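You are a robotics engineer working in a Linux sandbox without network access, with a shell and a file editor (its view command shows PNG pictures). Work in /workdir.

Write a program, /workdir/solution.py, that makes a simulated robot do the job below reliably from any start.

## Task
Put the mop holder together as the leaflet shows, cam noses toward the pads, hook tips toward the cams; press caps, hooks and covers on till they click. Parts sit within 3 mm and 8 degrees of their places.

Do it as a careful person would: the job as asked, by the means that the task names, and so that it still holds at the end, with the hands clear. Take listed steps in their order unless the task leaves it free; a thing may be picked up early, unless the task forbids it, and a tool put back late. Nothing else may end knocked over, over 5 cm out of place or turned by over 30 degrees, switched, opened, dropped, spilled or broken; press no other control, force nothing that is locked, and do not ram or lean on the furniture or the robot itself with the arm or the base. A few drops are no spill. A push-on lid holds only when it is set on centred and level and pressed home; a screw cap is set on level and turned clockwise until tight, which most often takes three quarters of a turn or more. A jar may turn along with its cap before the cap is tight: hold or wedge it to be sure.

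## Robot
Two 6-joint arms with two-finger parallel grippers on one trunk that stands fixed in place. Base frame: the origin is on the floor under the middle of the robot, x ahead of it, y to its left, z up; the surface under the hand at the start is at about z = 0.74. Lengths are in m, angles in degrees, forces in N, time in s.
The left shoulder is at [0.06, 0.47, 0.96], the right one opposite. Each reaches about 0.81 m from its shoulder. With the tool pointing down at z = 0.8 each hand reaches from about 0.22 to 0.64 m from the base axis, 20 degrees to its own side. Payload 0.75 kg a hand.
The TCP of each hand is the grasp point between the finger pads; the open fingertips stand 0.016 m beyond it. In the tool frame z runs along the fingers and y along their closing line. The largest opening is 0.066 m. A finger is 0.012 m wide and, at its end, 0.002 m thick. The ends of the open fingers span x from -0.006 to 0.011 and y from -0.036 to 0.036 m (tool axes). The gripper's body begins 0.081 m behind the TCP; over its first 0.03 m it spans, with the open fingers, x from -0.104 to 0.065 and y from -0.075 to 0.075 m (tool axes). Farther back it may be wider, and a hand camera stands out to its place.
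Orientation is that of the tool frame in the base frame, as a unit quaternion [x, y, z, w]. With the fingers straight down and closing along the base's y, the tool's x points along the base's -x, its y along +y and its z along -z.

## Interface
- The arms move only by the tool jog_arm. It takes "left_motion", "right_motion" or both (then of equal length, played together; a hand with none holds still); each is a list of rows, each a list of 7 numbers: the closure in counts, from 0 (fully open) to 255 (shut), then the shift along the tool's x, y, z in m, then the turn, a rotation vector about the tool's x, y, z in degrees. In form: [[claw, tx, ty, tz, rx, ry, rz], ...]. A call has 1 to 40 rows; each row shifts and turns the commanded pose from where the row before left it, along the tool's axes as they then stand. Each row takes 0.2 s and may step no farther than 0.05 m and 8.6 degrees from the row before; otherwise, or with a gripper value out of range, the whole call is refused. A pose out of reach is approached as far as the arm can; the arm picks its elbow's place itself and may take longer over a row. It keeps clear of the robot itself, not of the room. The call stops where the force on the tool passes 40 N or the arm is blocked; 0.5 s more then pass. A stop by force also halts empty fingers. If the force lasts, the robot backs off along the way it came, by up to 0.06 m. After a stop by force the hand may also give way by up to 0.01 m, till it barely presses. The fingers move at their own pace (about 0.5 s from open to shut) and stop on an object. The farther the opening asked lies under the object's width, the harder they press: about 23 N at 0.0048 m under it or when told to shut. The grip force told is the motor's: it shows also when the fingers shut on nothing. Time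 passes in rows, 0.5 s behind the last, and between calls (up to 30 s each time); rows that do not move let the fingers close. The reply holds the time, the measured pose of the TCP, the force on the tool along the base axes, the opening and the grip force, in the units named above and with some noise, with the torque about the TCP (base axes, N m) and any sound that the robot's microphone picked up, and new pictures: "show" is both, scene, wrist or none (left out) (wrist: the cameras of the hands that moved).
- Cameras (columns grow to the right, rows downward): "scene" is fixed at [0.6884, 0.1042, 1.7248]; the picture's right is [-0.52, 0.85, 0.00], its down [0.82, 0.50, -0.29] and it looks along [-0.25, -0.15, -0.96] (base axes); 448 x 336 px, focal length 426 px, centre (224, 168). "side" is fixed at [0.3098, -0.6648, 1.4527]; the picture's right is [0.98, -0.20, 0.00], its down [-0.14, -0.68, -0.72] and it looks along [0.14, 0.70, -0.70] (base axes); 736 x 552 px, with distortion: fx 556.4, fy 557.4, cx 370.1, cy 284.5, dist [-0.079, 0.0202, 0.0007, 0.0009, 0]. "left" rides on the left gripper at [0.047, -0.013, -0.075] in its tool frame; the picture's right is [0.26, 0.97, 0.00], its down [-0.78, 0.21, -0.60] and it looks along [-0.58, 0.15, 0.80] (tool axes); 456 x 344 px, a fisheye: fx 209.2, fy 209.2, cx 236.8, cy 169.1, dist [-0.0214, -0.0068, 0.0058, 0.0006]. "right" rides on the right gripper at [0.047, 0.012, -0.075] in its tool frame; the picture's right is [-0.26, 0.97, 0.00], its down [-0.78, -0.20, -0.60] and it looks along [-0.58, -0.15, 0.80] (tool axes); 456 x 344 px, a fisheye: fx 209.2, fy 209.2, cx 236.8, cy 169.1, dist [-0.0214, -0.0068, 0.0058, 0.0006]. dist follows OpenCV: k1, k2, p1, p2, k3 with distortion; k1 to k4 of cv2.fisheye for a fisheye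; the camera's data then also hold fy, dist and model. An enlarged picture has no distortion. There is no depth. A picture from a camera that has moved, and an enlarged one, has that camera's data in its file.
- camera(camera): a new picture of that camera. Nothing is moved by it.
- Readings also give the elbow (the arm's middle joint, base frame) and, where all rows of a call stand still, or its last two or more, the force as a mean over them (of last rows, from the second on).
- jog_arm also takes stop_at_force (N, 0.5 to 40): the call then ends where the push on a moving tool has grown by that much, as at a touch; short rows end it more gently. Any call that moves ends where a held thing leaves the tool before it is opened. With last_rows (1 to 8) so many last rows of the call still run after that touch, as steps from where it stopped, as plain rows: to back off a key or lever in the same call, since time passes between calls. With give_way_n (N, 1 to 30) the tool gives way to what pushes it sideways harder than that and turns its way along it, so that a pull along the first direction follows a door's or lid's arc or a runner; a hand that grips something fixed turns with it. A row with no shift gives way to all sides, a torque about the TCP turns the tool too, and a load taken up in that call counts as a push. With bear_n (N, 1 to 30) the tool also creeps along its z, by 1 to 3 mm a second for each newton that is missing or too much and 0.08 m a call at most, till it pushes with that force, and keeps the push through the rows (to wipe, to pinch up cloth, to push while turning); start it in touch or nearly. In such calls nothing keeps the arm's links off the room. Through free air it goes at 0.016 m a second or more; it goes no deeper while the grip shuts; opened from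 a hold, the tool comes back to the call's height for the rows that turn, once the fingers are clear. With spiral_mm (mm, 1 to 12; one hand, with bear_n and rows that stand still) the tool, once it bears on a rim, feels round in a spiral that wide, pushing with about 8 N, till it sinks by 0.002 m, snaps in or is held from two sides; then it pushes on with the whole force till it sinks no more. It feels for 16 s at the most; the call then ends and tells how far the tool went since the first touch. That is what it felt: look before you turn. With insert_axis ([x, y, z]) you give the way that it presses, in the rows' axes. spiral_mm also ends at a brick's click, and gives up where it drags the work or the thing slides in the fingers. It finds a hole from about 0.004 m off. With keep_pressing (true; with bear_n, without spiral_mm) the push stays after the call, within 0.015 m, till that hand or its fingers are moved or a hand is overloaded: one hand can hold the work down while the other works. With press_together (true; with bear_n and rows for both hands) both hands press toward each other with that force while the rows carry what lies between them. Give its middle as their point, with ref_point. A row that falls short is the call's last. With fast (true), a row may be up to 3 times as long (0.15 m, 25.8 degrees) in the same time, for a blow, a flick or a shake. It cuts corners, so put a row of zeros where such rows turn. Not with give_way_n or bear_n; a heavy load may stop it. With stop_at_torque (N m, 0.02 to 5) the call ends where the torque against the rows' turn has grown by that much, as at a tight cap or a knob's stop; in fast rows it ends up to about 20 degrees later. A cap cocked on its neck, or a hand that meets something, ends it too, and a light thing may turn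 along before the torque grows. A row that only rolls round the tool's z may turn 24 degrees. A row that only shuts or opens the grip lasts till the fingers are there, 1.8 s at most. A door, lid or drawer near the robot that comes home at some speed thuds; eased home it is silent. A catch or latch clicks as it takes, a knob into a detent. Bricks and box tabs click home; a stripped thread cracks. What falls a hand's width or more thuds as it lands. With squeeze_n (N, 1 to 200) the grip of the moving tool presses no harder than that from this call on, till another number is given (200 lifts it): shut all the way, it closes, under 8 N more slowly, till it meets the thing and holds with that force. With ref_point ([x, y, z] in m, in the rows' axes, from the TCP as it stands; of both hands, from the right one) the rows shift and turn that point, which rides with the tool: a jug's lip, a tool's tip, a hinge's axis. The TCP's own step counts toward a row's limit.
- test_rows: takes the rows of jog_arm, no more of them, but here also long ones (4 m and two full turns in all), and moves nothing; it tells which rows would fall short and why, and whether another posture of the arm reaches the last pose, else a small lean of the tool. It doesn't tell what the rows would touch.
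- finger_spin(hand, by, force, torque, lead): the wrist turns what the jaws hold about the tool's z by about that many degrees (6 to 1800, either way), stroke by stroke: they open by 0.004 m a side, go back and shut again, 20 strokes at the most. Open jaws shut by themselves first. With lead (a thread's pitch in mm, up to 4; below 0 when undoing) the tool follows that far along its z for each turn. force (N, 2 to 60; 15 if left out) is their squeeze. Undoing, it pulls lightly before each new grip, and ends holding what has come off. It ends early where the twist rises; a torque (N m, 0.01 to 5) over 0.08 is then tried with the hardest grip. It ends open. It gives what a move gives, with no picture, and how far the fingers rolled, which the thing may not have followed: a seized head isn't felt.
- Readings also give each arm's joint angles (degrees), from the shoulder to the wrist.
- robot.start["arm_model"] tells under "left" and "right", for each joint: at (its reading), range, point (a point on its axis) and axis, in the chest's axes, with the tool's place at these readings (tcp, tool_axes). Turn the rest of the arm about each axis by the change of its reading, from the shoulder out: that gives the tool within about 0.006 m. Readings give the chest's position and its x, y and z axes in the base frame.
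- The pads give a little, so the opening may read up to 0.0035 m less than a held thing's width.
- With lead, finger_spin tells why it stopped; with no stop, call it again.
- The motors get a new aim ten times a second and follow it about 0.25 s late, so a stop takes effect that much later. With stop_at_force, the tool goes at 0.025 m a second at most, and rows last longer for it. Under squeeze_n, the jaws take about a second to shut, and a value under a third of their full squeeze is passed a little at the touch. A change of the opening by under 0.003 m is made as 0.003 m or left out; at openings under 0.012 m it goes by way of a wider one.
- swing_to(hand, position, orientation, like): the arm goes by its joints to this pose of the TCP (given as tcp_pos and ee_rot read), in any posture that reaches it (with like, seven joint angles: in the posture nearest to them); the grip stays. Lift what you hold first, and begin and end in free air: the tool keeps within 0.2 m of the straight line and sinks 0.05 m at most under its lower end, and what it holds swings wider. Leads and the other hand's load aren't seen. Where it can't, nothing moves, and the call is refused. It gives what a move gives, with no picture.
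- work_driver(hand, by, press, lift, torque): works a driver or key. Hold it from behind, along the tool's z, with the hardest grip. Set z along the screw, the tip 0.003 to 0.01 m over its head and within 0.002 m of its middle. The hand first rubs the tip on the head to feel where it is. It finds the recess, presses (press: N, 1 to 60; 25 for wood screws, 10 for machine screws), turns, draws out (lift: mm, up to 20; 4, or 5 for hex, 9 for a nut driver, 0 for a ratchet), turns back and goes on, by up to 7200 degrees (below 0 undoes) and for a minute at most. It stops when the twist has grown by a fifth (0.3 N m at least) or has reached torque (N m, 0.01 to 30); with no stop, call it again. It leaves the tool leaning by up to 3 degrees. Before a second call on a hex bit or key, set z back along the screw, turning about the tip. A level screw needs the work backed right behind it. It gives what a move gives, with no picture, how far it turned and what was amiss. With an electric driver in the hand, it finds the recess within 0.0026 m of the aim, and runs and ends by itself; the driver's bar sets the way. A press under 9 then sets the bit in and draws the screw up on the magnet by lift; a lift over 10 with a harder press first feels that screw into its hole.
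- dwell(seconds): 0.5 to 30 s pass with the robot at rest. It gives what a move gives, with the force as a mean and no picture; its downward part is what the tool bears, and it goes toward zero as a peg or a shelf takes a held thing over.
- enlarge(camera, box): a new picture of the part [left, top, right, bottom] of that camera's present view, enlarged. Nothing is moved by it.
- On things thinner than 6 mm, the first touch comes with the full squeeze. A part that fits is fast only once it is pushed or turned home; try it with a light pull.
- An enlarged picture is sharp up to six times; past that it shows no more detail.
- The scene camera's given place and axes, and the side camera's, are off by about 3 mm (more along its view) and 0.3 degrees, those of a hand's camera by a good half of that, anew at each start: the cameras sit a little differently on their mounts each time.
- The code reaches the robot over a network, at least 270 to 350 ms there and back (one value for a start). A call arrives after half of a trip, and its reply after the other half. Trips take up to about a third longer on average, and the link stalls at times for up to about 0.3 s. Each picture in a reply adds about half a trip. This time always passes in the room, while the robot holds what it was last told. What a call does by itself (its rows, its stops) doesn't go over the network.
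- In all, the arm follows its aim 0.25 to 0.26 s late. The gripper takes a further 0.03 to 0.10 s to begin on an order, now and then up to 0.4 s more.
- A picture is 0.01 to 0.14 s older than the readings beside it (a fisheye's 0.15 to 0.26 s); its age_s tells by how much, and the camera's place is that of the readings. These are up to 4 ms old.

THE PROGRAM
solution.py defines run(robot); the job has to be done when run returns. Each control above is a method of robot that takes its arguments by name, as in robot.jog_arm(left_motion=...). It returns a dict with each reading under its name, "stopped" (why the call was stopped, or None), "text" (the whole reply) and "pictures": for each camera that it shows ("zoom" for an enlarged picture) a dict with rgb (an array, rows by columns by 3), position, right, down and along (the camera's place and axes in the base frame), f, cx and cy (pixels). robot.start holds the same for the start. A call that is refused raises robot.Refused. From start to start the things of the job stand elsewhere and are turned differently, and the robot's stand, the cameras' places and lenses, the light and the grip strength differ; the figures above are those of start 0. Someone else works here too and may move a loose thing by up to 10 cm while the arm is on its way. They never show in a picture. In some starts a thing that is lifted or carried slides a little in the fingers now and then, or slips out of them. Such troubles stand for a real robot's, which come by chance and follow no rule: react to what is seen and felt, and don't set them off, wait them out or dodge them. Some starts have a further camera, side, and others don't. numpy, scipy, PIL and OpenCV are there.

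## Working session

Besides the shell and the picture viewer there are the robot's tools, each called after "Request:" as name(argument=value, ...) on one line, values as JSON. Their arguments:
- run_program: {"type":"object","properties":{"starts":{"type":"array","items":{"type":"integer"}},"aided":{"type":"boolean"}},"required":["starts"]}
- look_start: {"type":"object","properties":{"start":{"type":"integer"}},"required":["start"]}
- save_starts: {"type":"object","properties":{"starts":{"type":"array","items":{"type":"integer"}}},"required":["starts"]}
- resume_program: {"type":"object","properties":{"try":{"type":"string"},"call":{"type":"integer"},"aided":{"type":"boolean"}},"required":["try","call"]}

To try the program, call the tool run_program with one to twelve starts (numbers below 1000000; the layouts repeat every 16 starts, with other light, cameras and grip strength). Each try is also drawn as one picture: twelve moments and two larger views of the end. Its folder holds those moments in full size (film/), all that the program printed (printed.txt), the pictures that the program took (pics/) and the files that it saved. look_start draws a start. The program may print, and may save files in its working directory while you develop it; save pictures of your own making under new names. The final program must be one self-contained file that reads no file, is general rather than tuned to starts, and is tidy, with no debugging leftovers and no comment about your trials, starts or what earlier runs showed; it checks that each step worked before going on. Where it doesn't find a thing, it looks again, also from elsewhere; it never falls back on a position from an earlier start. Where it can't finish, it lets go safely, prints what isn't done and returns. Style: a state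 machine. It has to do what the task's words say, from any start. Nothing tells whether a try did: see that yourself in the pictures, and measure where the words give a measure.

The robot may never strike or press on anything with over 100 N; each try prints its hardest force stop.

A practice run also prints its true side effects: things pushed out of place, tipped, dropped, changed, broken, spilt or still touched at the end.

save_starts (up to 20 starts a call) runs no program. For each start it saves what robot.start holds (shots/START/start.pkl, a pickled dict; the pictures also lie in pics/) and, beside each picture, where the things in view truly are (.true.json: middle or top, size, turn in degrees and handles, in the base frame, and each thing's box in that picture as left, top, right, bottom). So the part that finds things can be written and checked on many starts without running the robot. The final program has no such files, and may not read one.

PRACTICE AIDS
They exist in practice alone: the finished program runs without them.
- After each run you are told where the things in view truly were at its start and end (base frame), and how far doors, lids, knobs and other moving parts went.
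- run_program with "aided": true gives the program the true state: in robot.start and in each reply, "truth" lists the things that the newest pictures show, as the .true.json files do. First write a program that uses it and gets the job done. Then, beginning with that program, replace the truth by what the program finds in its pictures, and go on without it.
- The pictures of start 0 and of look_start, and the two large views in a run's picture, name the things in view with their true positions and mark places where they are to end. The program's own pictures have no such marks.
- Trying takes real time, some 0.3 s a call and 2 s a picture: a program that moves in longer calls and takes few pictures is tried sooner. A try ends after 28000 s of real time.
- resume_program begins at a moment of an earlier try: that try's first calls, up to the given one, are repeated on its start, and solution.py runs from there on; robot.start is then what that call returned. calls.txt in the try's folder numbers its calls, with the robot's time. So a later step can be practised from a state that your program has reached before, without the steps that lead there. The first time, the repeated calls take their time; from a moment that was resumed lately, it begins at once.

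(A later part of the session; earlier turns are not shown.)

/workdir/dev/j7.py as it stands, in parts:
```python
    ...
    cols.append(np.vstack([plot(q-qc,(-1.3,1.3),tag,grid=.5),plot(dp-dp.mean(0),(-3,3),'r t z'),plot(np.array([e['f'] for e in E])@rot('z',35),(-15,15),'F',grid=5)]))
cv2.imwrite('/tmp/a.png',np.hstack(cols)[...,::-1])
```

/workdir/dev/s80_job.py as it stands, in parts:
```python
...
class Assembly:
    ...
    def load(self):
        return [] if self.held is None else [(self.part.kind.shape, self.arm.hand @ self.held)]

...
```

```bash
cd /workdir; cat dev/s20_things.py
```

```text
# ---------------------------------------------------------------------------
# The things of the job, in millimetres. The rail's frame lies on the board under
# the rail's middle: x runs from each pin to its pad, y from the hooks to the pins.
# ---------------------------------------------------------------------------

GREY, WOOD, BEIGE, BLACK = (150, 153, 157), (168, 137, 100), (160, 150, 130), (40, 40, 40)
ORANGE, GREEN, RED, BLUE = (215, 105, 25), (55, 138, 62), (190, 76, 72), (70, 118, 178)

BOARD_LEVEL = 0.749
BOARD_LOW, BOARD_HIGH = np.array([-420, -205]) * MM, np.array([420, 145]) * MM
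PINS = [(x, 16) for x in (-120, -20, 80)]
POCKETS = [(x, 14) for x in (-67, 33, 133)]
SOCKETS = [(x, -30) for x in (-120, -20, 80)]
BOSSES = [(-167, 0), (167, 0)]
STAND_HOLES = [(x, -100) for x in (180, 240, 300)]
RIB_PITCH = 5.6   # on a pad's wide faces


def make_rail():
    solids = [block(GREY, 379.6, 89.6, 0.4, 7.9)]
    for at in PINS:
        solids.append(rod(GREY, [(9.9, 7.9), (9.9, 31.2), (9.2, 32.6)], *at))
        solids.append(rod(GREY, [(5.6, 32.6), (5.6, 38.8), (3.1, 41.1)], *at))
    for at in POCKETS:
        hole = block(GREY, 13.2, 37.2, 8, 17.7, *at)
        solids.append(block(GREY, 18.6, 42.7, 7.9, 17.7, *at, hole=hole))
    for at in SOCKETS:
        hole = block(GREY, 9, 9, 8, 15.8, *at)
        solids.append(block(GREY, 15.7, 15.7, 7.9, 15.8, *at, hole=hole))
        solids.append(block((66, 67, 69), 9.2, 9.2, 7.9, 8.1, *at))
    for x, y in BOSSES:
        sizes = (15.8, 47.9, 7.9), (15.8, 47.9, 14.2), (13.1, 45.1, 17.3)
        solids.append(Solid(GREY, *[rectangle(*size, x, y) for size in sizes]))
        solids += [rod((70, 70, 70), [(6, 17), (6, 17.35)], x, screw) for screw in (-13, 13)]
    return Shape(*solids)


def make_brackets():
    return [block(BLACK, length, width, 0, 6, i * x, j * y) for i, j in itertools.product((-1, 1), repeat=2)
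            for length, width, x, y in ((29, 8, 184.5, 50), (8, 29, 195, 39.5))]


def make_bench():
    """The hooks' stand, the brackets round the rail, the board and the table."""
    stand = block(WOOD, 160, 28, 0, 14, *STAND_HOLES[1])
    board, table = block(WOOD, 840, 350, -9, 0, 0, -30), block(BEIGE, 2000, 540, -30, -9, 0, 26)
    return Shape(stand, *make_brackets(), board, table)


def make_cam():
    def ring(z):
        return np.vstack([circle(15.7, z, 17, 0, np.linspace(-69.3, 69.3, 11)),
                          circle(27.7, z, 0, 0, np.linspace(69.3, 290.7, 17))])
    bore = rod(ORANGE, [(10.9, 0.3), (10.9, 23.7)])
    return Shape(Solid(ORANGE, ring(0.3), ring(23.7), hole=bore))


def make_pad():
    sizes = (9, 32.7, 0.3), (12, 35.8, 3.4), (12, 35.8, 27.2), (10.4, 34.2, 28)
    ribs = block(BLACK, 12.9, 30, 11, 25.5)
    return Shape(Solid(BLACK, *[rectangle(*size) for size in sizes]), ribs)


def make_cap():
    rings = [circle(*size) for size in ((20.9, 0.2), (20.9, 11.6), (11, 13.3), (1, 14))]
    return Shape(Solid(GREEN, *rings, hole=rod(GREEN, [(6.6, 0.2), (6.6, 9)])))


def make_hook():
    peg = Solid(BLUE, rectangle(5, 5, 0), rectangle(7.8, 7.8, 3), rectangle(7.8, 7.8, 11))
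    return Shape(peg, block(BLUE, 11.5, 11.7, 11, 13), block(BLUE, 11.3, 7.8, 13, 54.2),
                 block(BLUE, 11.4, 19.6, 54.2, 60.7, 0, 5.9))


def make_cover():
    return Shape(block(RED, 24.5, 57, 0.1, 14.9, hole=block(RED, 17, 49, 0.1, 11)))


RAIL, BENCH, FLOOR = make_rail(), make_bench(), Shape(block(BEIGE, 6000, 6000, -10, 0))


def finger_shape(gap):
    """The tapering ends of both fingers, in the tool's frame."""
    half = gap / MM / 2
    return Shape(*[Solid(BLACK, rectangle(35.8, 18.1, -30, -1.6, s * (half + 13.65)),
                         rectangle(10.1, 1.5, 16, 2, s * (half + 0.75))) for s in (-1, 1)])


def palm_shape(gap):
    """The rest of the hand but for its camera: knuckles, slide, wrist and the housing at its back."""
    knuckle = (42, -81, -6), (56, -45, -3), (56, -37, -3), (40, -29, -2)
    solids = [Solid(BLACK, *[rectangle(width, 22, z, x, s * (gap / MM / 2 + 16))
                             for width, z, x in knuckle]) for s in (-1, 1)]
    housing = (22, -138, -76), (58, -113, -89), (8, -91, -103)
    solids.append(Solid(BLACK, *[rectangle(width, 44, z, x) for width, z, x in housing]))
    return Shape(*solids, block(BLACK, 70, 150, -113, -81, -6), block(BLACK, 66, 56, -225, -113, -3),
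                 block(BLACK, 40, 30, -135, -113, -52))


def camera_shape(side):
    y = 14.5 if side == "right" else -14.5
    return Shape(Solid(BLACK, rectangle(6, 18, -71.5, 54, y), rectangle(24, 22, -83, 53, y),
                       rectangle(8, 18, -95, 52, y)))


PINCH = np.array([2, 0, 14]) * MM   # where the fingertips bear on a thing, in the tool's frame
TIPS = np.array([2, 0, 16]) * MM    # the end of the shut fingers


@dataclass
class Grip:
    """A way to pinch a part; at yaw 0 the fingers close along its y."""
    yaw: float
    point: tuple
    width: float
    cost: float = 0.0
    tilts: tuple = (0, 180)   # least and greatest lean of the tool from the part's axis
    overhang: float = 0.0     # how far the part juts out above the fingers


@dataclass(eq=False)
class Kind:
    name: str
    shape: Shape
    places: list        # of its seats on the rail
    level: float        # of its foot when it is seated
    entry: float        # how far above that it first meets the rail
    guided: float       # and from where on its seat surely guides it
    turns: tuple        # turns about its axis that leave it the same
    rests: list         # how it can lie on a flat top
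    grips: list
    clicks: bool
    push: float         # the hardest push, in N, to give it while it is between the fingers
    slack: tuple = (2.5, 4, 8, 12)           # mm sideways and upward, degrees of tilt and turn on its seat
    grasps: np.ndarray = field(init=False)   # tool poses in the part's frame
    widths: np.ndarray = field(init=False)   # between the shut fingers
    spans: np.ndarray = field(init=False)    # that the open fingers have to pass
    costs: np.ndarray = field(init=False)

    def __post_init__(self):
        found = []
        for grip, flip, tilt in itertools.product(self.grips, (0, 180), range(-175, 181, 5)):
            if grip.tilts[0] <= abs(tilt) <= grip.tilts[1]:
                R = rot("z", grip.yaw + flip) @ rot("y", 180 - tilt)
                found.append((pose(R, np.array(grip.point) * MM - R @ PINCH), grip.width * MM,
                              (grip.width + 2 * grip.overhang) * MM, grip.cost))
        self.grasps, self.widths, self.spans, self.costs = (np.array(column) for column in zip(*found))

    def lying(self, R, centre, level):
        """Its pose when it is turned by R, has its centre over this point and stands on this level."""
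        turned = self.shape.points @ R.T
        return pose(R, [*(centre[:2] - (R @ self.shape.centre)[:2]), level - turned[:, 2].min()])


UPRIGHT, UPSIDE_DOWN = np.eye(3), rot("x", 180)

CAM = Kind("cam", make_cam(), PINS, 8, 33, 19, (0,), [UPRIGHT, rot("x", 90) @ rot("z", -20.7)],
           [Grip(yaw, (0, 0, 12), 28, abs(yaw) / 30) for yaw in (-16, -8, 0, 8, 16)]
           + [Grip(90, (5.5, 0, 12), 39, 2.0)], clicks=False, push=4, slack=(2, 2, 4, 4.5))
PAD = Kind("pad", make_pad(), POCKETS, 8, 10, 3.5, (0, 180),
           [UPRIGHT, rot("y", 90), rot("x", 90), UPSIDE_DOWN],
           [Grip(0, (0, 0, 17.5), 36)]
           + [Grip(90, (0, y, z), 12, 0.5 + abs(y) / 12 + (z - 17.5) / 4)
              for y, z in ((0, 17.5), (-8, 18.5), (8, 18.5), (-11.5, 21), (11.5, 21))],
           clicks=False, push=4, slack=(1.8, 2, 4, 3))
CAP = Kind("cap", make_cap(), PINS, 32.6, 8.5, 3.5, tuple(range(0, 360, 15)),
           [UPRIGHT, rot("x", 90), UPSIDE_DOWN],
           [Grip(yaw, (0, 0, z), 21, cost)
            for yaw in range(0, 180, 15) for z, cost in ((5.5, 0.0), (7, 0.4))],
           clicks=True, push=19)
HOOK = Kind("hook", make_hook(), SOCKETS, 5, 11, 4.5, (0,),
            [rot("y", 90), rot("y", -90), rot("x", 92.3), rot("x", -76.7)],
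            [Grip(90, (0, 0, z), 12, abs(z - 34) / 20) for z in (26, 34, 44)]
            + [Grip(0, (0, 0, z), 8, 1.5, (tilt, 180 - tilt), overhang=12) for z, tilt in ((24, 45), (28, 55))],
            clicks=True, push=29)
COVER = Kind("cover", make_cover(), BOSSES, 8, 9.4, 3.5, (0, 180),
             [UPRIGHT, rot("y", 90), UPSIDE_DOWN],
             [Grip(90, (0, y, z), 25, abs(y) / 12 + (z - 6) / 6)
              for y in (-16, -8, 0, 8, 16) for z in (6, 8.5)]
             + [Grip(0, (0, 0, 7.5), 58, 1.0)], clicks=True, push=9)

KINDS = (CAM, PAD, CAP, HOOK, COVER)
LEAFLET_STEPS = ((CAM, PAD), (CAP,), (HOOK, COVER))
```

```bash
cd /workdir; tail -150 runs/034_start5051/calls.txt | cut -c1-160; ls runs/034_start5051/pics | tail -60
```

```text
784 1096.0 s jog_arm
785 1097.2 s jog_arm
786 1098.2 s jog_arm
787 1099.3 s jog_arm
788 1101.0 s jog_arm
789 1102.0 s jog_arm
790 1103.6 s jog_arm
791 1103.9 s enlarge
792 1110.2 s jog_arm
793 1111.4 s jog_arm
794 1111.7 s enlarge
795 1113.6 s jog_arm
796 1114.7 s jog_arm
797 1115.7 s jog_arm
798 1116.0 s enlarge
799 1117.7 s jog_arm
800 1118.7 s jog_arm
801 1119.7 s jog_arm
802 1120.8 s jog_arm
803 1121.8 s jog_arm
804 1122.8 s jog_arm
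805 1123.8 s jog_arm
806 1125.2 s jog_arm
807 1126.4 s jog_arm
808 1128.0 s jog_arm
809 1130.0 s jog_arm
810 1131.2 s jog_arm
811 1133.2 s jog_arm
812 1134.2 s jog_arm
813 1134.5 s enlarge
814 1138.2 s jog_arm
815 1139.2 s jog_arm
816 1139.5 s enlarge
817 1141.1 s jog_arm
818 1142.2 s jog_arm
819 1143.2 s jog_arm
820 1144.2 s jog_arm
821 1145.2 s jog_arm
822 1146.2 s jog_arm
823 1147.2 s jog_arm
824 1148.6 s jog_arm
825 1149.8 s jog_arm
826 1151.4 s jog_arm
827 1152.6 s jog_arm
828 1154.2 s jog_arm
829 1155.6 s jog_arm
830 1155.9 s enlarge
831 1157.1 s jog_arm
832 1159.5 s jog_arm
833 1160.5 s jog_arm
834 1160.8 s enlarge
835 1162.4 s jog_arm
836 1168.0 s jog_arm
837 1169.0 s jog_arm
838 1174.9 s jog_arm
839 1175.9 s jog_arm
840 1176.2 s enlarge
841 1178.2 s jog_arm
842 1180.2 s jog_arm
843 1181.2 s jog_arm
844 1181.5 s enlarge
845 1184.6 s jog_arm
846 1185.6 s jog_arm
847 1185.8 s enlarge
848 1189.3 s jog_arm
849 1190.3 s jog_arm
850 1195.9 s jog_arm
851 1196.9 s jog_arm
852 1197.1 s enlarge
853 1199.8 s jog_arm
854 1200.8 s jog_arm
855 1201.1 s enlarge
856 1204.5 s jog_arm
857 1205.5 s jog_arm
858 1205.8 s enlarge
859 1207.9 s jog_arm
860 1210.3 s jog_arm
861 1211.2 s jog_arm
862 1211.5 s enlarge
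863 1214.2 s jog_arm
864 1215.2 s jog_arm
865 1215.5 s enlarge
866 1218.1 s jog_arm
867 1219.1 s jog_arm
868 1224.8 s jog_arm
869 1225.8 s jog_arm
870 1226.0 s enlarge
871 1229.1 s jog_arm
872 1230.0 s jog_arm
873 1230.3 s enlarge
874 1236.2 s jog_arm
875 1237.2 s jog_arm
876 1237.4 s enlarge
877 1239.2 s jog_arm
878 1241.6 s jog_arm
879 1242.8 s jog_arm
880 1243.0 s enlarge
881 1246.0 s jog_arm
882 1247.1 s jog_arm
883 1247.4 s enlarge
884 1250.8 s jog_arm
885 1251.8 s jog_arm
886 1257.3 s jog_arm
887 1258.4 s jog_arm
888 1258.6 s enlarge
889 1261.3 s jog_arm
890 1262.3 s jog_arm
891 1262.6 s enlarge
892 1266.0 s jog_arm
893 1267.0 s jog_arm
894 1267.2 s enlarge
895 1269.0 s jog_arm
896 1271.4 s jog_arm
897 1272.4 s jog_arm
898 1272.7 s enlarge
899 1275.3 s jog_arm
900 1276.3 s jog_arm
901 1276.6 s enlarge
902 1279.2 s jog_arm
903 1280.2 s jog_arm
904 1285.8 s jog_arm
905 1286.8 s jog_arm
906 1287.1 s enlarge
907 1290.0 s jog_arm
908 1291.0 s jog_arm
909 1291.3 s enlarge
910 1297.1 s jog_arm
911 1298.1 s jog_arm
912 1298.4 s enlarge
913 1300.1 s jog_arm
914 1302.5 s jog_arm
915 1303.5 s jog_arm
916 1303.8 s enlarge
917 1306.8 s jog_arm
918 1307.8 s jog_arm
919 1308.1 s enlarge
920 1311.5 s jog_arm
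921 1312.5 s jog_arm
922 1318.1 s jog_arm
923 1319.1 s jog_arm
924 1319.4 s enlarge
925 1322.1 s jog_arm
926 1323.1 s jog_arm
927 1323.3 s enlarge
928 1326.8 s jog_arm
929 1327.8 s jog_arm
930 1328.1 s enlarge
931 1329.9 s jog_arm
932 1335.5 s jog_arm
933 1336.6 s jog_arm
871_zoom.json
871_zoom.png
874_zoom.json
874_zoom.png
889_zoom.json
889_zoom.png
893_zoom.json
893_zoom.png
899_zoom.json
899_zoom.png
903_zoom.json
903_zoom.png
906_zoom.json
906_zoom.png
911_zoom.json
911_zoom.png
914_zoom.json
914_zoom.png
917_zoom.json
917_zoom.png
921_zoom.json
921_zoom.png
925_zoom.json
925_zoom.png
930_zoom.json
930_zoom.png
933_zoom.json
933_zoom.png
936_zoom.json
936_zoom.png
940_zoom.json
940_zoom.png
943_zoom.json
943_zoom.png
948_zoom.json
948_zoom.png
951_zoom.json
951_zoom.png
954_zoom.json
954_zoom.png
958_zoom.json
958_zoom.png
961_zoom.json
961_zoom.png
967_zoom.json
967_zoom.png
970_zoom.json
970_zoom.png
973_zoom.json
973_zoom.png
977_zoom.json
977_zoom.png
980_zoom.json
980_zoom.png
985_zoom.json
985_zoom.png
988_zoom.json
988_zoom.png
991_zoom.json
991_zoom.png
```

```bash
cd /workdir; cat dev/s60_arm.py; cat runs/034_start5051/pics/871_zoom.json
```

```text
# ---------------------------------------------------------------------------
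# Moving an arm. Its joints are springs with friction: each trails its aim by a
# dead band, which is taken up beforehand, and the readings close the loop.
# ---------------------------------------------------------------------------

STIFFNESS = np.array([43, 265, 227, 78, 150, 10.4]) * DEG  # N m for each degree of trailing
RESTING_PLAY = np.array([0, 0.6, 0, 0, 0, 0])               # where the aim equals the reading
ROW_SHIFT, ROW_TURN, MOST_ROWS = 30 * MM, 8.0 * DEG, 40


def descent(height, steps):
    """Stages (height, lean) of a fine descent. The hand rights itself as it sinks, so no joint sticks."""
    return np.outer(np.arange(steps, -1, -1), (height / steps, 0.62))


class Interrupted(Exception):
    """A move was stopped: the arm met something, or the part left the fingers."""


class Arm:
    def __init__(self, robot, side):
        self.robot, self.side = robot, side
        start = robot.start
        self.chain = Chain(side, np.add(start["chest position"], start["arm_model"][side]["point"][1]).round(3))
        self.calibration = Calibration(self.chain)
        self._read(start)
        self.aim = self.joints.copy()
        self.play = np.zeros(6)   # how far each aim leads within its dead band, from -1 to 1
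        self.claw = 0
        self.clicks = 0           # heard as catches took
        self.pops = 0             # and as they came undone
        self.failures = []        # hand poses at which a grasp or an insertion went wrong
        self.lens = View(start["pictures"][side])
        self.mount = inv(self.chain.tool(self.joints)) @ self.lens.T
        self.white = np.ones(3)

    def _read(self, reply):
        def reading(name):
            return np.array(reply[f"{self.side}_{name}"], float)

        self.gap, self.force = float(reading("finger_gap")), reading("contact_force")
        joints = np.delete(reading("joint angles"), 2)
        tcp = self.chain.tool(joints)[:3, 3]
        J = (self.chain.tool(joints + np.eye(6) * 1e-3)[:, :3, 3] - tcp).T / 1e-3
        self.joints = joints + J.T @ np.linalg.solve(J @ J.T + np.eye(3) * 1e-5, reading("tcp_pos") - tcp)

    @property
    def hand(self):
        return self.calibration.hand(self.joints)

    def bodies(self):
        return [(finger_shape(self.gap), self.hand), (palm_shape(self.gap), self.hand)]

    def jacobian(self, point):
        """Shift of a point that rides with the hand, and the hand's turn, for a degree of each joint."""
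        moved = self.calibration.hand(self.joints + np.eye(6) * 1e-3) @ inv(self.hand)
        return to_twist(pose(p=-point) @ moved @ pose(p=point)).T / 1e-3

    def dead_band(self):
        wrist = self.chain.frames(self.joints)[1]
        reach = np.linalg.norm(wrist[:2, 3] - self.chain.shoulder[:2])
        return np.array([0.17, 1.6 * reach, 0.48, 0.11, 0.19, 0.17])

    def send(self, aims, shift=ROW_SHIFT):
        """Leads the motors' aim through these joint angles."""
        path, before = [self.aim], self.joints
        for aim in aims:
            for count in range(2, 200):
                leg = np.linspace(path[-1], aim, count)
                if np.all(sizes(steps_through(self.chain.tool(leg))) < (shift, ROW_TURN)):
                    break
            path.extend(leg[1:])
        steps = steps_through(self.chain.tool(np.array(path))) / np.repeat([1, DEG], 3)
        rows = [[self.claw, *step] for step in steps.tolist()]
        self.aim = path[-1]
        for first in range(0, len(rows), MOST_ROWS):
            reply = self.robot.jog_arm(**{f"{self.side}_motion": rows[first:first + MOST_ROWS]})
            self._read(reply)
            heard = str(reply.get("heard"))
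            self.clicks += heard.count("snap") + heard.count("click")
            self.pops += heard.count("pop")
            if reply["stopped"]:
                self.aim, self.play = self.joints.copy(), RESTING_PLAY
                raise Interrupted(reply["stopped"])
        band, changes, moved = self.dead_band(), np.diff(path, axis=0), self.joints - before
        for change in changes:
            self.play = np.clip(self.play + change / band, -1, 1)
        one_way = np.abs(changes.sum(0)) >= 0.99 * np.abs(changes).sum(0)
        self.play = np.where(one_way & (np.abs(moved) > 0.14), np.sign(moved), self.play)

    def lead(self, offsets):
        """Aims that take the joints through these offsets from where they are."""
        aims, play, last = [], self.play, np.zeros(6)
        for offset in offsets:
            moving = np.abs(offset - last) > 0.05
            play, last = np.where(moving, np.sign(offset - last), play), np.where(moving, offset, last)
            aims.append(self.aim + last + 0.85 * self.dead_band() * (play - self.play))
        return aims

    def joints_for(self, hands, like):
        joints = like + (self.calibration.joints(hands) - like + 180) % 360 - 180
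        return np.clip(joints, JOINT_LOW - 2, JOINT_HIGH + 2)

    def follow(self, path, shift=ROW_SHIFT):
        """Goes through these joint angles in free air."""
        self.aim = self.joints + self.play * self.dead_band()
        self.send(self.lead(path - self.joints), shift)

    def line_to(self, target, shift=15 * MM, pivot=(0, 0, 0)):
        """Goes straight to a hand pose nearby, turning about a point of the hand."""
        offset = pose(p=pivot)
        hands = poses_between(self.hand @ offset, target @ offset, shift) @ inv(offset)
        self.follow(self.joints_for(hands, self.joints))

    def rise(self, height):
        """Goes straight up, and makes good any drift on the way."""
        start = self.hand
        for share in (0.25, 1):
            self.line_to(shifted(start, share * height * UP), 8 * MM)

    def stage_poses(self, target, point, stages):
        """Hand poses above a target, leaning about a point of the hand, for (height, lean) stages."""
        at = apply(target, point)
        leans = Rotation.from_rotvec(stages[:, 1:] * DEG * self.chain.lean_axis(at)).as_matrix()
        return pose(leans, at + stages[:, :1] * UP - leans @ at) @ target

    def poise(self, target, point, stages):
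        """Goes to the first stage of a descent, with a run-up that takes up the joints' play."""
        run_up, first = self.stage_poses(target, point, stages[0] + np.array([(8 * MM, 2.0), (0, 0)]))
        self.line_to(run_up)
        for _ in range(3):
            self.line_to(first)
            if np.linalg.norm(apply(self.hand, point) - apply(first, point)) < 4 * MM:
                break

    def ease(self, target, point, stages):
        """Goes down through the stages, unless it is held up. All joints but the waist steer the point."""
        hands = self.stage_poses(target, point, stages)
        weights = np.repeat([1 / MM, 0.1 / DEG], 3)
        for wanted, step in zip(hands, np.diff(self.joints_for(hands, self.joints), axis=0)):
            at = apply(self.hand, point)
            if at[2] > apply(wanted, point)[2] + 7 * MM:
                break
            error = np.r_[np.clip(apply(wanted, point) - at, -5 * MM, 5 * MM), 0, 0, 0]
            trace('ease', error=error)
            J = weights[:, None] * self.jacobian(at)[:, 1:]
            self.send([self.aim + step + 0.65 * np.r_[0, np.linalg.pinv(J) @ (weights * error)]])

    def travel(self, target, terrain, load, clearance=22 * MM):
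        """Goes to a hand pose over all that stands between. load holds points of what the hand carries."""
        start = self.hand
        shares = np.linspace(0, 1, 25)[:, None]
        between = self.joints + shares * (self.joints_for(target, np.zeros(6)) - self.joints)
        hands = self.calibration.hand(between)
        hands[:, :3, 3] = start[:3, 3] + shares * (target[:3, 3] - start[:3, 3])
        points = np.vstack([*hand_points(self.side, int(self.gap / MM)), *load])
        room = terrain.headroom(hands, points, terrain.WIDENINGS[-1])
        needed = hands[:, 2, 3] + np.maximum(clearance - room, 0)
        hands[:, 2, 3] = np.minimum(np.maximum.accumulate(needed), np.maximum.accumulate(needed[::-1])[::-1])
        for _ in range(3):
            padded = np.pad(hands[:, 2, 3], 1, "edge")
            hands[:, 2, 3] = np.maximum(padded[1:-1], (padded[:-2] + padded[2:]) / 2)
        if hands[0, 2, 3] > start[2, 3] + 3 * MM:
            self.line_to(hands[0])
        steps = steps_through(hands) / np.repeat([ROW_SHIFT, ROW_TURN], 3)
        stride = int(np.clip(0.9 / np.linalg.norm(steps, axis=1).mean(), 1, 4))
        self.follow(self.joints_for(hands, between)[stride::stride])
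        self.line_to(target)
        self.calibration.loosen(tool=spread(0.6, 0.2))

    def push_down(self, point, way, most_force):
        """Sinks a point of the hand by so much, then presses it ever harder till something clicks.

        It leaves off where the hand is held up early or slides on too far. Returns the way that is left.
        """
        joints, aim, play, hand, clicks = self.joints, self.aim, self.play, self.hand, self.clicks
        yielding = self.jacobian(apply(hand, point))[:3].T @ -UP / DEG / STIFFNESS

        def bear(target, force):
            offset = self.joints_for(target, joints) - joints + force * yielding
            leaning = np.clip(play + offset / 0.1, -1, 1)
            self.send([aim + offset + 0.85 * self.dead_band() * (leaning - play)], 6 * MM)
            self.play = leaning

        def sunk():
            return (apply(hand, point) - apply(self.hand, point))[2]

        stages = [(depth, 0) for depth in np.linspace(0, way, 2 + int(abs(way) / (8 * MM)))[1:-1]]
        with contextlib.suppress(Interrupted):
            for depth, force in stages + [(way, force) for force in range(4, most_force + 1, 5)]:
                bear(shifted(hand, -depth * UP), force)
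                trace('push', newtons=force, height=way - sunk(), force=self.force)
                if self.clicks > clicks or not depth - 5 * MM < sunk() < way + 3.5 * MM:
                    break
            bear(self.hand, 0)
        return way - sunk()

    def set_gap(self, gap):
        self.claw = int(round(255 * np.clip(1 - gap / MAX_GAP, 0, 1)))
        self.send([self.aim])

    def look(self, point=None, half=100):
        """A picture from the hand's camera: all of it, or so many pixels round a point, enlarged."""
        camera = self.hand @ self.mount
        if point is None:
            picture = self.robot.camera(camera=self.side)["pictures"][self.side]
        else:
            box = self.lens.box(self.lens.pixels(apply(inv(camera), point)), half)
            picture = self.robot.enlarge(camera=self.side, box=box)["pictures"]["zoom"]
        view = View(picture, self.white)
        view.T = camera
        return view
{"position": [0.4993, -0.2658, 0.905], "right": [-0.9661, 0.2583, 0.0049], "down": [0.2078, 0.7655, 0.609], "along": [0.1536, 0.5894, -0.7932], "f": 320.4, "cx": 236.1, "cy": 387.8, "age_s": 0.242}
```

```bash
cd /workdir; cat dev/s70_seeing.py
```

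```text
# ---------------------------------------------------------------------------
# Finding the rail and the parts in pictures
# ---------------------------------------------------------------------------

def spot_rail(view):
    """A rough pose of the rail: the grey bar with wood all round it."""
    cell = 4 * MM
    x, y = np.meshgrid(np.arange(0.05, 1.0, cell), np.arange(-0.7, 0.7, cell))
    ground = np.dstack([x, y, np.full_like(x, BOARD_LEVEL + 8 * MM)])
    pixels = view.project(ground)
    rgb = sample(view.smooth, pixels)
    warmth = tint(rgb) @ (0, 1, -1)
    lit = view.shows(pixels) & (rgb.mean(-1) > 0.4 * np.percentile(rgb.mean(-1), 85))
    greyness = (np.clip((0.1 - warmth) / 0.06, -1, 1) * lit).astype(np.float32)
    offsets = np.dstack(np.meshgrid(*[np.arange(-60, 61) * cell] * 2))
    found = []
    for yaw in range(-180, 0, 3):
        outside = (np.abs(offsets @ rot("z", yaw)[:2, :2]) - RAIL.points[:, :2].max(0)).max(-1)
        bar, ring = outside < -2 * MM, (outside > 6 * MM) & (outside < 36 * MM)
        score = cv2.filter2D(greyness, -1, bar / bar.sum() - ring / ring.sum(), borderType=cv2.BORDER_CONSTANT)
        found.append((score.max(), pose(rot("z", yaw), ground.reshape(-1, 3)[score.argmax()] - 8 * MM * UP)))
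    score, T = max(found, key=lambda pair: pair[0])
    return T if score > 0.7 else None


def measure_rail(view, rough, covariance, hand=(), fitted=()):
    """The rail's pose, either way round, or None where its edges aren't there. fitted: parts in its frame."""
    fits = [fit_shape(view, RAIL, T, covariance, hand, [(BENCH, T), *((shape, T @ at) for shape, at in fitted)], 6000)
            for T in (rough, rough @ pose(rot("z", 180)))]
    fit = max(fits, key=lambda fit: fit.count)
    return fit.T if fit.support > 0.6 and fit.count > 100 else None


def locate_rail(robot, camera, covariance):
    """The rail's level pose by a camera at rest: spotted in its whole view, measured in an enlarged one."""
    view = View(robot.camera(camera=camera)["pictures"][camera])
    rough = spot_rail(view)
    if rough is None:
        return None
    box = view.box(view.project(rough[:3, 3]), np.ptp(view.project(apply(rough, RAIL.points)), axis=0) / 2 + 12)
    T = measure_rail(View(robot.enlarge(camera=camera, box=box)["pictures"]["zoom"]), rough, covariance)
    return None if T is None else pose(rot("z", heading(T)), T[:3, 3])


def within_brackets(view, rail):
    """Whether the view shows the board's dark brackets at the corners of a rail that has this pose."""
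    tops = view.project(apply(rail, np.array([[bracket.centre * (1, 1, 2) for bracket in make_brackets()]])))
    level = view.smooth.mean(-1)
    dark = sample(level, tops)[view.shows(tops)] < 0.7 * np.percentile(level, 75)
    return len(dark) >= 4 and dark.mean() > 0.7


def fix_hand(arm, view, rail, resting, held=()):
    """Corrects the arm's calibration, and the view's pose, if the view shows the rail about where it should."""
    A = adjoint(inv(rail) @ arm.hand)
    doubt = A @ (arm.calibration.doubt(arm.joints) + spread(0.8, 0.3)) @ A.T
    trials = 5000 if np.trace(doubt[3:, 3:]) > DEG ** 2 else 900
    fit = fit_shape(view, RAIL, rail, doubt, [*arm.bodies(), *held], resting, trials)
    offset = to_twist(inv(rail) @ fit.T)
    if fit.support < 0.6 or fit.count < 40 or offset @ np.linalg.solve(doubt, offset) > 28:
        return False
    information = fit.information + 0.05 * np.linalg.inv(doubt)
    apparent = fit.T @ from_twist(np.linalg.solve(information, fit.pull))
    covariance = np.linalg.inv(A.T @ information @ A) * (1 + fit.count / 60) + spread(0.1, 0.05)
    arm.calibration.learn(arm.joints, rail @ inv(apparent) @ arm.hand, covariance)
    view.T = arm.hand @ arm.mount
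    return True


def fix_mount(arm, view):
    """Corrects where the camera sits on the hand by where the view, in shades of grey, shows the fingers."""
    view.T, view.smooth = arm.mount, np.dstack([view.smooth.mean(-1)] * 3)
    backdrop = Shape(block(GREY, 4000, 4000, 300, 310)), np.eye(4)
    fit = fit_shape(view, finger_shape(arm.gap), np.eye(4), spread(2.5, 0.1), [backdrop], trials=6000)
    if fit.support > 0.6:
        arm.mount = inv(fit.T) @ arm.mount
        arm.calibration.values[18:] += to_twist(fit.T)


def balance_white(arm, view, rail):
    """Sets the gains of the hand's camera so that the rail looks grey."""
    pixels = np.dstack(np.meshgrid(*[np.arange(4, size - 4, 4) for size in view.size]))
    owner = cast([(RAIL, rail), *arm.bodies()], view.T[:3, 3], view.rays(pixels.reshape(-1, 2)))[2]
    gains = GREY / np.median(sample(view.smooth, pixels).reshape(-1, 3)[owner == 0], 0)
    arm.white = arm.white * gains / gains.mean()


def grown(mask, pixels):
    disc = cv2.getStructuringElement(cv2.MORPH_ELLIPSE, (2 * int(pixels) + 1,) * 2)
    return cv2.dilate(mask.astype(np.uint8), disc) > 0


def colour_masks(view):
    _, red, blue = np.moveaxis(tint(view.smooth), -1, 0)
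    level = view.smooth.mean(-1)
    yellowish = blue < -0.06 - 0.2 * red
    masks = {CAM: (red > 0.155) & yellowish,
             COVER: (red > 0.1) & (red + blue > 0.075) & ~yellowish,
             CAP: (red < -0.05) & (red + blue < -0.15),
             HOOK: (blue > 0.03) & (blue - red > 0.08)}
    masks[PAD] = (level < 0.52 * np.percentile(level, 75)) & (red - blue < 0.115) & ~np.any(list(masks.values()), 0)
    return masks


@dataclass(eq=False)
class Sighting:
    kind: Kind
    T: np.ndarray
    overlap: float   # of its outline with its colour
    support: float   # of its edges
    shown: float     # share of it that isn't hidden
    information: np.ndarray   # of a twist in its own frame

    @property
    def merit(self):
        return self.overlap + 0.5 * self.support + 0.25 * self.shown

    @property
    def sound(self):
        return self.overlap > 0.66 and self.support > 0.45 and self.shown > 0.35

    @property
    def centre(self):
        return apply(self.T, self.kind.shape.centre)

    def weighed_against(self, expected, covariance):
        """The likeliest pose, given an expected one, and the chi square of their difference."""
        twist = to_twist(inv(expected) @ self.T)
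        doubt = covariance + about(self.kind, self.T, spread(0.4, 0.7))
        surprise = np.linalg.solve(np.eye(6) + self.information @ doubt, self.information @ twist)
        return expected @ from_twist(covariance @ surprise), twist @ surprise

    def is_near(self, other):
        return self.kind is other.kind and np.linalg.norm(self.centre - other.centre) < 20 * MM

    def is_shade_of(self, other):
        """Whether this is only another part's dark side, taken for a pad."""
        return self.kind is PAD and other.kind is not PAD and np.linalg.norm(self.centre - other.centre) < 12 * MM


LEANS = Rotation.from_rotvec([(a * DEG, b * DEG, 0) for a, b in itertools.product(range(-40, 41, 5), repeat=2)
                              if np.hypot(a, b) <= 40]).as_matrix()


class Scene:
    """One picture, with what is known to be in it: the rail, the bench and the hand."""

    def __init__(self, view, rail, bench, hand, located):
        self.view, self.bench, self.level = view, bench, bench[2, 3]
        self.located = located   # whether the camera's pose was measured in this very picture
        self.fixed = [(RAIL, rail), (BENCH, bench), (FLOOR, np.eye(4)), *hand]
        self.masks = colour_masks(view)
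        coarse = np.dstack(np.meshgrid(*[np.linspace(1, size - 2, size // 3) for size in view.size]))
        _, colour, owner = cast(self.fixed, view.T[:3, 3], view.rays(coarse.reshape(-1, 2)))
        dark = (np.isin(owner, (-1, 2)) | (colour.max(1) < 60)).astype(np.uint8).reshape(coarse.shape[:2])
        self.dark_anyway = grown(cv2.resize(dark, tuple(view.size), interpolation=cv2.INTER_NEAREST), 6)

    def evidence(self, kind):
        """For each pixel: 1 for the kind's colour, 0 where something may hide it, else -1."""
        own = self.masks[kind] & ~self.dark_anyway if kind is PAD else self.masks[kind]
        return np.where(own, 1, np.where(np.any(list(self.masks.values()), 0), 0, -1)).astype(np.float32)

    def silhouette(self, shape, T, corner, size, scale=1.0):
        canvas = np.zeros(tuple(size[::-1]), np.float32)
        for solid in shape.solids:
            pixels = (self.view.project(apply(T, solid.points)) - corner) * scale
            cv2.fillConvexPoly(canvas, cv2.convexHull(np.rint(pixels * 8).astype(np.int32)), 1.0, shift=3)
        return canvas

    def examine(self, kind, guess, covariance, others=(), evidence=None, trials=900):
        """Fits a part from a guess and rates the outcome."""
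        view = self.view
        evidence = self.evidence(kind) if evidence is None else evidence
        fit = fit_shape(view, kind.shape, guess, covariance, [*self.fixed, *others], trials=trials)
        outline = view.project(apply(fit.T, kind.shape.points))
        step = max(1.0, np.sqrt(np.prod(np.ptp(outline, axis=0))) / 30)
        rim = 5 * MM * view.scale_at(fit.T[:3, 3])
        grid = np.dstack(np.meshgrid(*map(np.arange, outline.min(0) - rim, outline.max(0) + rim, (step, step))))
        rays, eye, part = view.rays(grid.reshape(-1, 2)), view.T[:3, 3], (kind.shape, fit.T)
        whole, visible = (cast(bodies, eye, rays)[2].reshape(grid.shape[:2]) == 0
                          for bodies in ([part], [part, *self.fixed]))
        seen = sample(evidence, grid) * view.shows(grid, 0)
        right, wrong = np.sum(seen[visible] > 0.3), np.sum(seen[visible] < -0.3)
        stray = np.sum(seen[grown(whole, rim / step) & ~whole] > 0.3)
        vagueness = (0.16 if kind is PAD else 0.08) * MM   # of the edges as a whole
        redundancy = 1 + fit.count * (vagueness * view.scale_at(fit.T[:3, 3])) ** 2
        return Sighting(kind, fit.T, right / max(right + wrong + stray, 1), fit.support,
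                        (right + wrong) / max(whole.sum(), 1), fit.information / redundancy)

    def ground_levels(self, points):
        eye = points.mean(0) + 5 * UP
        rays = unit(points - eye)
        levels = eye[2] + cast(self.fixed[:2], eye, rays)[0] * rays[:, 2]
        return np.clip(levels, self.level - 9 * MM, self.level + 18 * MM)

    def unrest(self, sighting):
        """A handicap for a pose in which a part would float, sink in or topple."""
        points = apply(sighting.T, surface_points(sighting.kind.shape, 3 * MM))
        heights = points[:, 2] - self.ground_levels(points)
        feet = (points - sighting.centre)[heights < heights.min() + 2.5 * MM, :2] / MM
        overhang = -cv2.pointPolygonTest(cv2.convexHull(feet.astype(np.float32)), (0, 0), True)
        return min(0.025 * (max(abs(heights.min()) / MM - 2.5, 0) + max(overhang, 0)), 0.25)

    def settled(self, kind, turns, spot):
        """How a part over a spot comes to rest from each of these orientations: as low as the ground lets it."""
        reach = int(kind.shape.radius / MM) + 2
        offsets = np.dstack([*np.meshgrid(*[np.arange(-reach, reach + 1) * MM] * 2), np.zeros((2 * reach + 1,) * 2)])
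        ground = self.ground_levels(spot + offsets.reshape(-1, 3)).reshape(offsets.shape[:2])
        ground = cv2.dilate(ground, np.ones((7, 7)))
        points = surface_points(kind.shape, 5 * MM) - kind.shape.centre
        for R in turns:
            x, y, z = np.moveaxis(LEANS @ R @ points.T, 1, 0)
            heights = (ground[(y / MM + reach + 0.5).astype(int), (x / MM + reach + 0.5).astype(int)] - z).max(1)
            yield LEANS[heights.argmin()] @ R, heights.min()

    def lying_guesses(self, kind, middle, evidence):
        """Ways to lie on the ground that explain the kind's colour round a pixel: (handicap, leans, pose)."""
        view = self.view
        cell, spot = 0.7 * MM, view.on_level(middle, self.level + 8 * MM)
        levels = self.ground_levels(np.vstack([spot, spot + (kind.shape.radius + 3 * MM) * unit(circle(1, 0))]))
        scale = 1 / (cell * view.scale_at(view.on_level(middle, levels[0])))
        size = np.full(2, int(3.2 * kind.shape.radius / cell))
        searched = middle + (np.dstack(np.meshgrid(*[np.arange(2 * size[0])] * 2)) - size) / scale
        patch = np.maximum(sample(evidence, searched) * view.shows(searched, 0) - 0.1, -0.7)
        guesses = []
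        for rest, leans in itertools.product(kind.rests, {False, np.ptp(levels) > 2 * MM}):
            turns = rot("z", range(0, 360 // (len(kind.turns) if abs(rest[2, 2]) > 0.9 else 1), 15)) @ rest
            own = apply(kind.lying(rest, spot, 0), kind.shape.centre)[2]
            ways = [(R, levels[0] + own) for R in turns]
            if leans:
                ways = self.settled(kind, turns, view.on_level(middle, levels.mean() + own))
            found, handicap = [], 0.05 * (rest is not kind.rests[0]) + 0.02 * leans
            for R, height in ways:
                T = pose(R, view.on_level(middle, height) - R @ kind.shape.centre)
                template = self.silhouette(kind.shape, T, middle - size / scale / 2, size, scale)
                _, score, _, at = cv2.minMaxLoc(cv2.matchTemplate(patch, template, cv2.TM_CCORR))
                centre = view.on_level(middle + (at - size / 2) / scale, height)
                found.append((score * (1 - handicap), handicap, leans, pose(R, centre - R @ kind.shape.centre)))
            found.sort(key=lambda guess: -guess[0])
            turned_round = [guess for guess in found if np.trace(guess[3][:3, :3].T @ found[0][3][:3, :3]) < 0]
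            guesses += found[:1] + turned_round[:1]
        best = max(guess[0] for guess in guesses)
        return [guess[1:] for guess in guesses if guess[0] > max(0, 0.7 * best)]

    def explain(self, kind, blob, evidence, expected, others):
        """The best account of a blob: a part where one is expected, or lying flat, or leaning."""
        view, tried = self.view, []
        for T, covariance in expected:
            outline = self.silhouette(kind.shape, T, 0, view.size)
            if outline[blob].sum() > 0.2 * max(min(outline.sum(), blob.sum()), 1):
                tried.append((self.examine(kind, T, covariance, others, evidence), -0.03))
        middle = np.argwhere(blob).mean(0)[::-1]
        for handicap, leans, T in self.lying_guesses(kind, middle, evidence):
            along_view = np.r_[view.rays(middle), 0, 0, 0] * (5 if leans else 2) * MM
            doubt = spread((2, 2, 0.5), (6, 6, 7) if leans else (0.6, 0.6, 7)) + np.outer(along_view, along_view)
            sighting = self.examine(kind, T, about(kind, T, doubt), others, evidence, 400)
            tried.append((sighting, handicap + self.unrest(sighting)))
        if not tried:
            return None
        best = max(tried, key=lambda pair: pair[0].merit - pair[1])[0]
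        if best.overlap > 0.5 and min(best.overlap, best.support) < 0.85:
            leaning = self.examine(kind, best.T, about(kind, best.T, spread(3, 15)), others, evidence, 3000)
            best = leaning if leaning.merit > best.merit + 0.08 else best
        if kind is PAD and self.shows_ribs_at_foot(best.T):
            reversed_pose = best.T @ pose(UPSIDE_DOWN, 2 * PAD.shape.centre)
            return self.examine(kind, reversed_pose, about(kind, reversed_pose, spread(1, 3)), others, evidence)
        return best

    def shows_ribs_at_foot(self, T):
        """Whether a pad that was fitted at this pose is the other way up: its ribs belong near its top."""
        eye = unit(apply(inv(T), self.view.T[:3, 3]) - PAD.shape.centre)
        y, z = np.meshgrid(np.arange(-40, 40) / 16 * RIB_PITCH, np.add.outer((18.5, 2.3), np.arange(20) * 0.4))
        pixels = self.view.project(apply(T, np.dstack([np.full_like(y, 6 * np.sign(eye[0])), y, z]) * MM))
        if abs(eye[0]) < 0.3 or sample(self.masks[PAD].astype(np.float32), pixels).mean() < 0.99:
            return False
        strips = sample(self.view.smooth, pixels).reshape(2, 5, 4, -1, 3).mean((2, 4))
        waves = np.exp(2j * np.pi * np.outer(y[0], (1, 2, 3)) / RIB_PITCH) * np.hanning(len(y[0]))[:, None]
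        near_top, near_foot = np.abs((strips - strips.mean(-1, keepdims=True)) @ waves).sum((1, 2))
        return near_foot > 1.3 * near_top

    def faces(self, T):
        return angle_between(T[:3, 3] - self.view.T[:3, 3], self.view.rays(self.view.size / 2)) < 45

    def lacks(self, kind, T):
        """Whether the picture shows clearly that there is no part at this pose."""
        if not self.faces(T):
            return False
        inside = self.evidence(kind)[self.silhouette(kind.shape, T, 0, self.view.size) > 0]
        enough = (12 * MM * self.view.scale_at(T[:3, 3])) ** 2
        return np.sum(inside < 0) > max(enough, 3 * np.sum(inside >= 0))

    def find(self, kind, expected=(), others=()):
        """Sightings of a kind's parts, but for the others. expected: (pose, covariance) pairs worth a try."""
        view, evidence, sightings = self.view, self.evidence(kind), []
        for shape, T in others:
            if shape is kind.shape and self.faces(T):
                known = grown(self.silhouette(shape, T, 0, view.size), 3 * MM * view.scale_at(T[:3, 3]))
                evidence[known & (evidence > 0)] = 0
        unexplained = cv2.morphologyEx((evidence > 0).astype(np.uint8), cv2.MORPH_OPEN, np.ones((3, 3)))
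        for _ in range(16):
            count, labels, stats, middles = cv2.connectedComponentsWithStats(unexplained)
            spots = view.on_level(middles, self.level + 8 * MM)
            areas = stats[:, cv2.CC_STAT_AREA] / np.array([view.scale_at(spot) for spot in spots]) ** 2
            wanted = on_bench(self.bench, spots) & (areas > (11 * MM) ** 2) & (np.arange(count) > 0)
            if not wanted.any():
                break
            blob = labels == np.argmax(areas * wanted)
            best = self.explain(kind, blob, evidence, expected, others)
            if best and best.sound and on_bench(self.bench, best.centre):
                sightings.append(best)
                covered = grown(self.silhouette(kind.shape, best.T, 0, view.size), 2)
                evidence[covered & (evidence > 0)] = 0
                blob = covered if (covered & blob).any() else blob
            unexplained[blob] = 0
        return sightings


def about(kind, T, covariance):
    """A covariance about a part's centre along the base's axes, as one of its own twist."""
    A = adjoint(pose(T[:3, :3].T, kind.shape.centre))
    return A @ covariance @ A.T


def on_bench(bench, points):
    """Whether points are over the board or the strip of table round it."""
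    local = apply(inv(bench), points)[..., :2]
    return np.all((local > BOARD_LOW - 42 * MM) & (local < BOARD_HIGH + (40 * MM, 15 * MM)), -1)
```

```bash
cd /workdir; cat > /tmp/mont.py <<'E'
import sys, json, glob, os, numpy as np, cv2
run=sys.argv[1]; P=np.array(list(map(float,sys.argv[2].split(',')))); lo,hi=int(sys.argv[3]),int(sys.argv[4])
tiles=[]
for f in sorted(glob.glob(f'runs/{run}/pics/*_zoom.json'), key=lambda f:int(os.path.basename(f).split('_')[0])):
    n=int(os.path.basename(f).split('_')[0])
    if not lo<=n<=hi: continue
    j=json.load(open(f)); d=P-np.array(j['position'])
    z=d@j['along']
    if z<0.02 or np.linalg.norm(d)>0.33: continue
    u=j['cx']+j['f']*(d@j['right'])/z; v=j['cy']+j['f']*(d@j['down'])/z
    im=cv2.imread(f[:-5]+'.png'); h,w=im.shape[:2]
    if not(0<u<w and 0<v<h): continue
    r=j['f']*0.05/z
    M=np.array([[100/r,0,100-u*100/r],[0,100/r,100-v*100/r]])
    t=cv2.warpAffine(im,M,(200,200)); cv2.putText(t,str(n),(2,14),0,0.5,(0,255,255),1); tiles.append(t)
print(len(tiles))
while len(tiles)%7: tiles.append(np.zeros((200,200,3),np.uint8))
cv2.imwrite('/tmp/a.png',np.vstack([np.hstack(tiles[i:i+7]) for i in range(0,len(tiles),7)]))
E
python3 /tmp/mont.py 034_start5051 0.531,0.06,0.78 480 910
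```

```text
14
```

View /tmp/a.png

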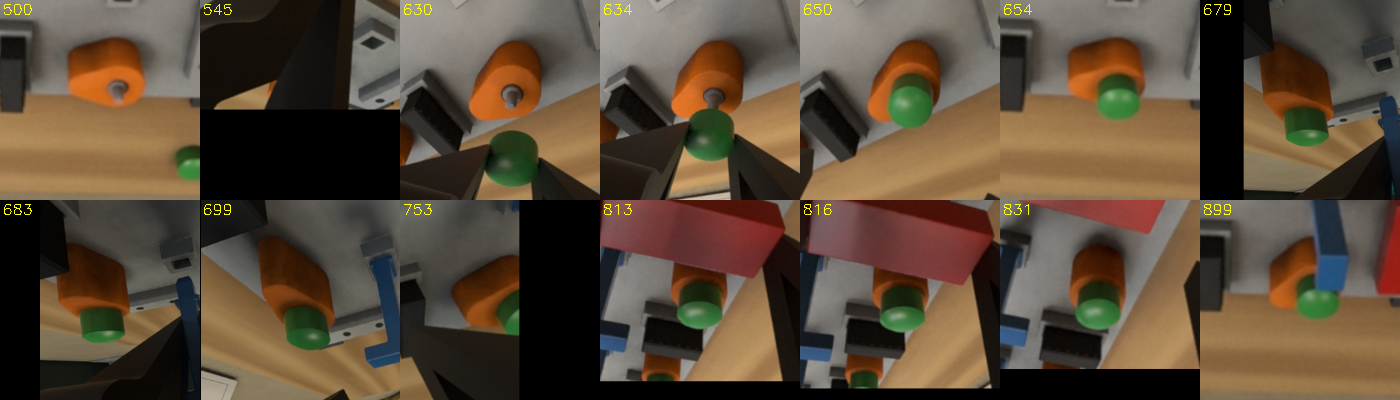

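```bash
cd /workdir; cat > /tmp/mont2.py <<'E'
import sys, glob, os, numpy as np, cv2
run=sys.argv[1]; lo,hi=int(sys.argv[2]),int(sys.argv[3])
tiles=[]
for f in sorted(glob.glob(f'runs/{run}/pics/*_zoom.png'), key=lambda f:int(os.path.basename(f).split('_')[0])):
    n=int(os.path.basename(f).split('_')[0])
    if not lo<=n<=hi: continue
    t=cv2.resize(cv2.imread(f),(380,380)); cv2.putText(t,str(n),(2,14),0,0.5,(0,255,255),1); tiles.append(t)
while len(tiles)%4: tiles.append(np.zeros((380,380,3),np.uint8))
cv2.imwrite('/tmp/a.png',np.vstack([np.hstack(tiles[i:i+4]) for i in range(0,len(tiles),4)]))
E
python3 /tmp/mont2.py 034_start5051 816 903; sed -n 755,790p runs/034_start5051/calls.txt
```

```text
755 1055.0 s jog_arm
756 1055.3 s enlarge
757 1057.2 s jog_arm
758 1058.2 s jog_arm
759 1058.5 s enlarge
760 1060.2 s jog_arm
761 1061.2 s jog_arm
762 1062.2 s jog_arm
763 1063.2 s jog_arm
764 1064.3 s jog_arm
765 1065.3 s jog_arm
766 1066.3 s jog_arm
767 1067.7 s jog_arm
768 1068.8 s jog_arm
769 1070.2 s jog_arm
770 1071.9 s jog_arm
771 1073.0 s jog_arm
772 1075.0 s jog_arm
773 1076.0 s jog_arm
774 1076.3 s enlarge
775 1077.8 s jog_arm
776 1083.4 s jog_arm
777 1084.4 s jog_arm
778 1090.1 s jog_arm
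779 1091.1 s jog_arm
780 1091.4 s enlarge
781 1092.8 s jog_arm
782 1094.0 s jog_arm
783 1095.0 s jog_arm
784 1096.0 s jog_arm
785 1097.2 s jog_arm
786 1098.2 s jog_arm
787 1099.3 s jog_arm
788 1101.0 s jog_arm
789 1102.0 s jog_arm
790 1103.6 s jog_arm
```

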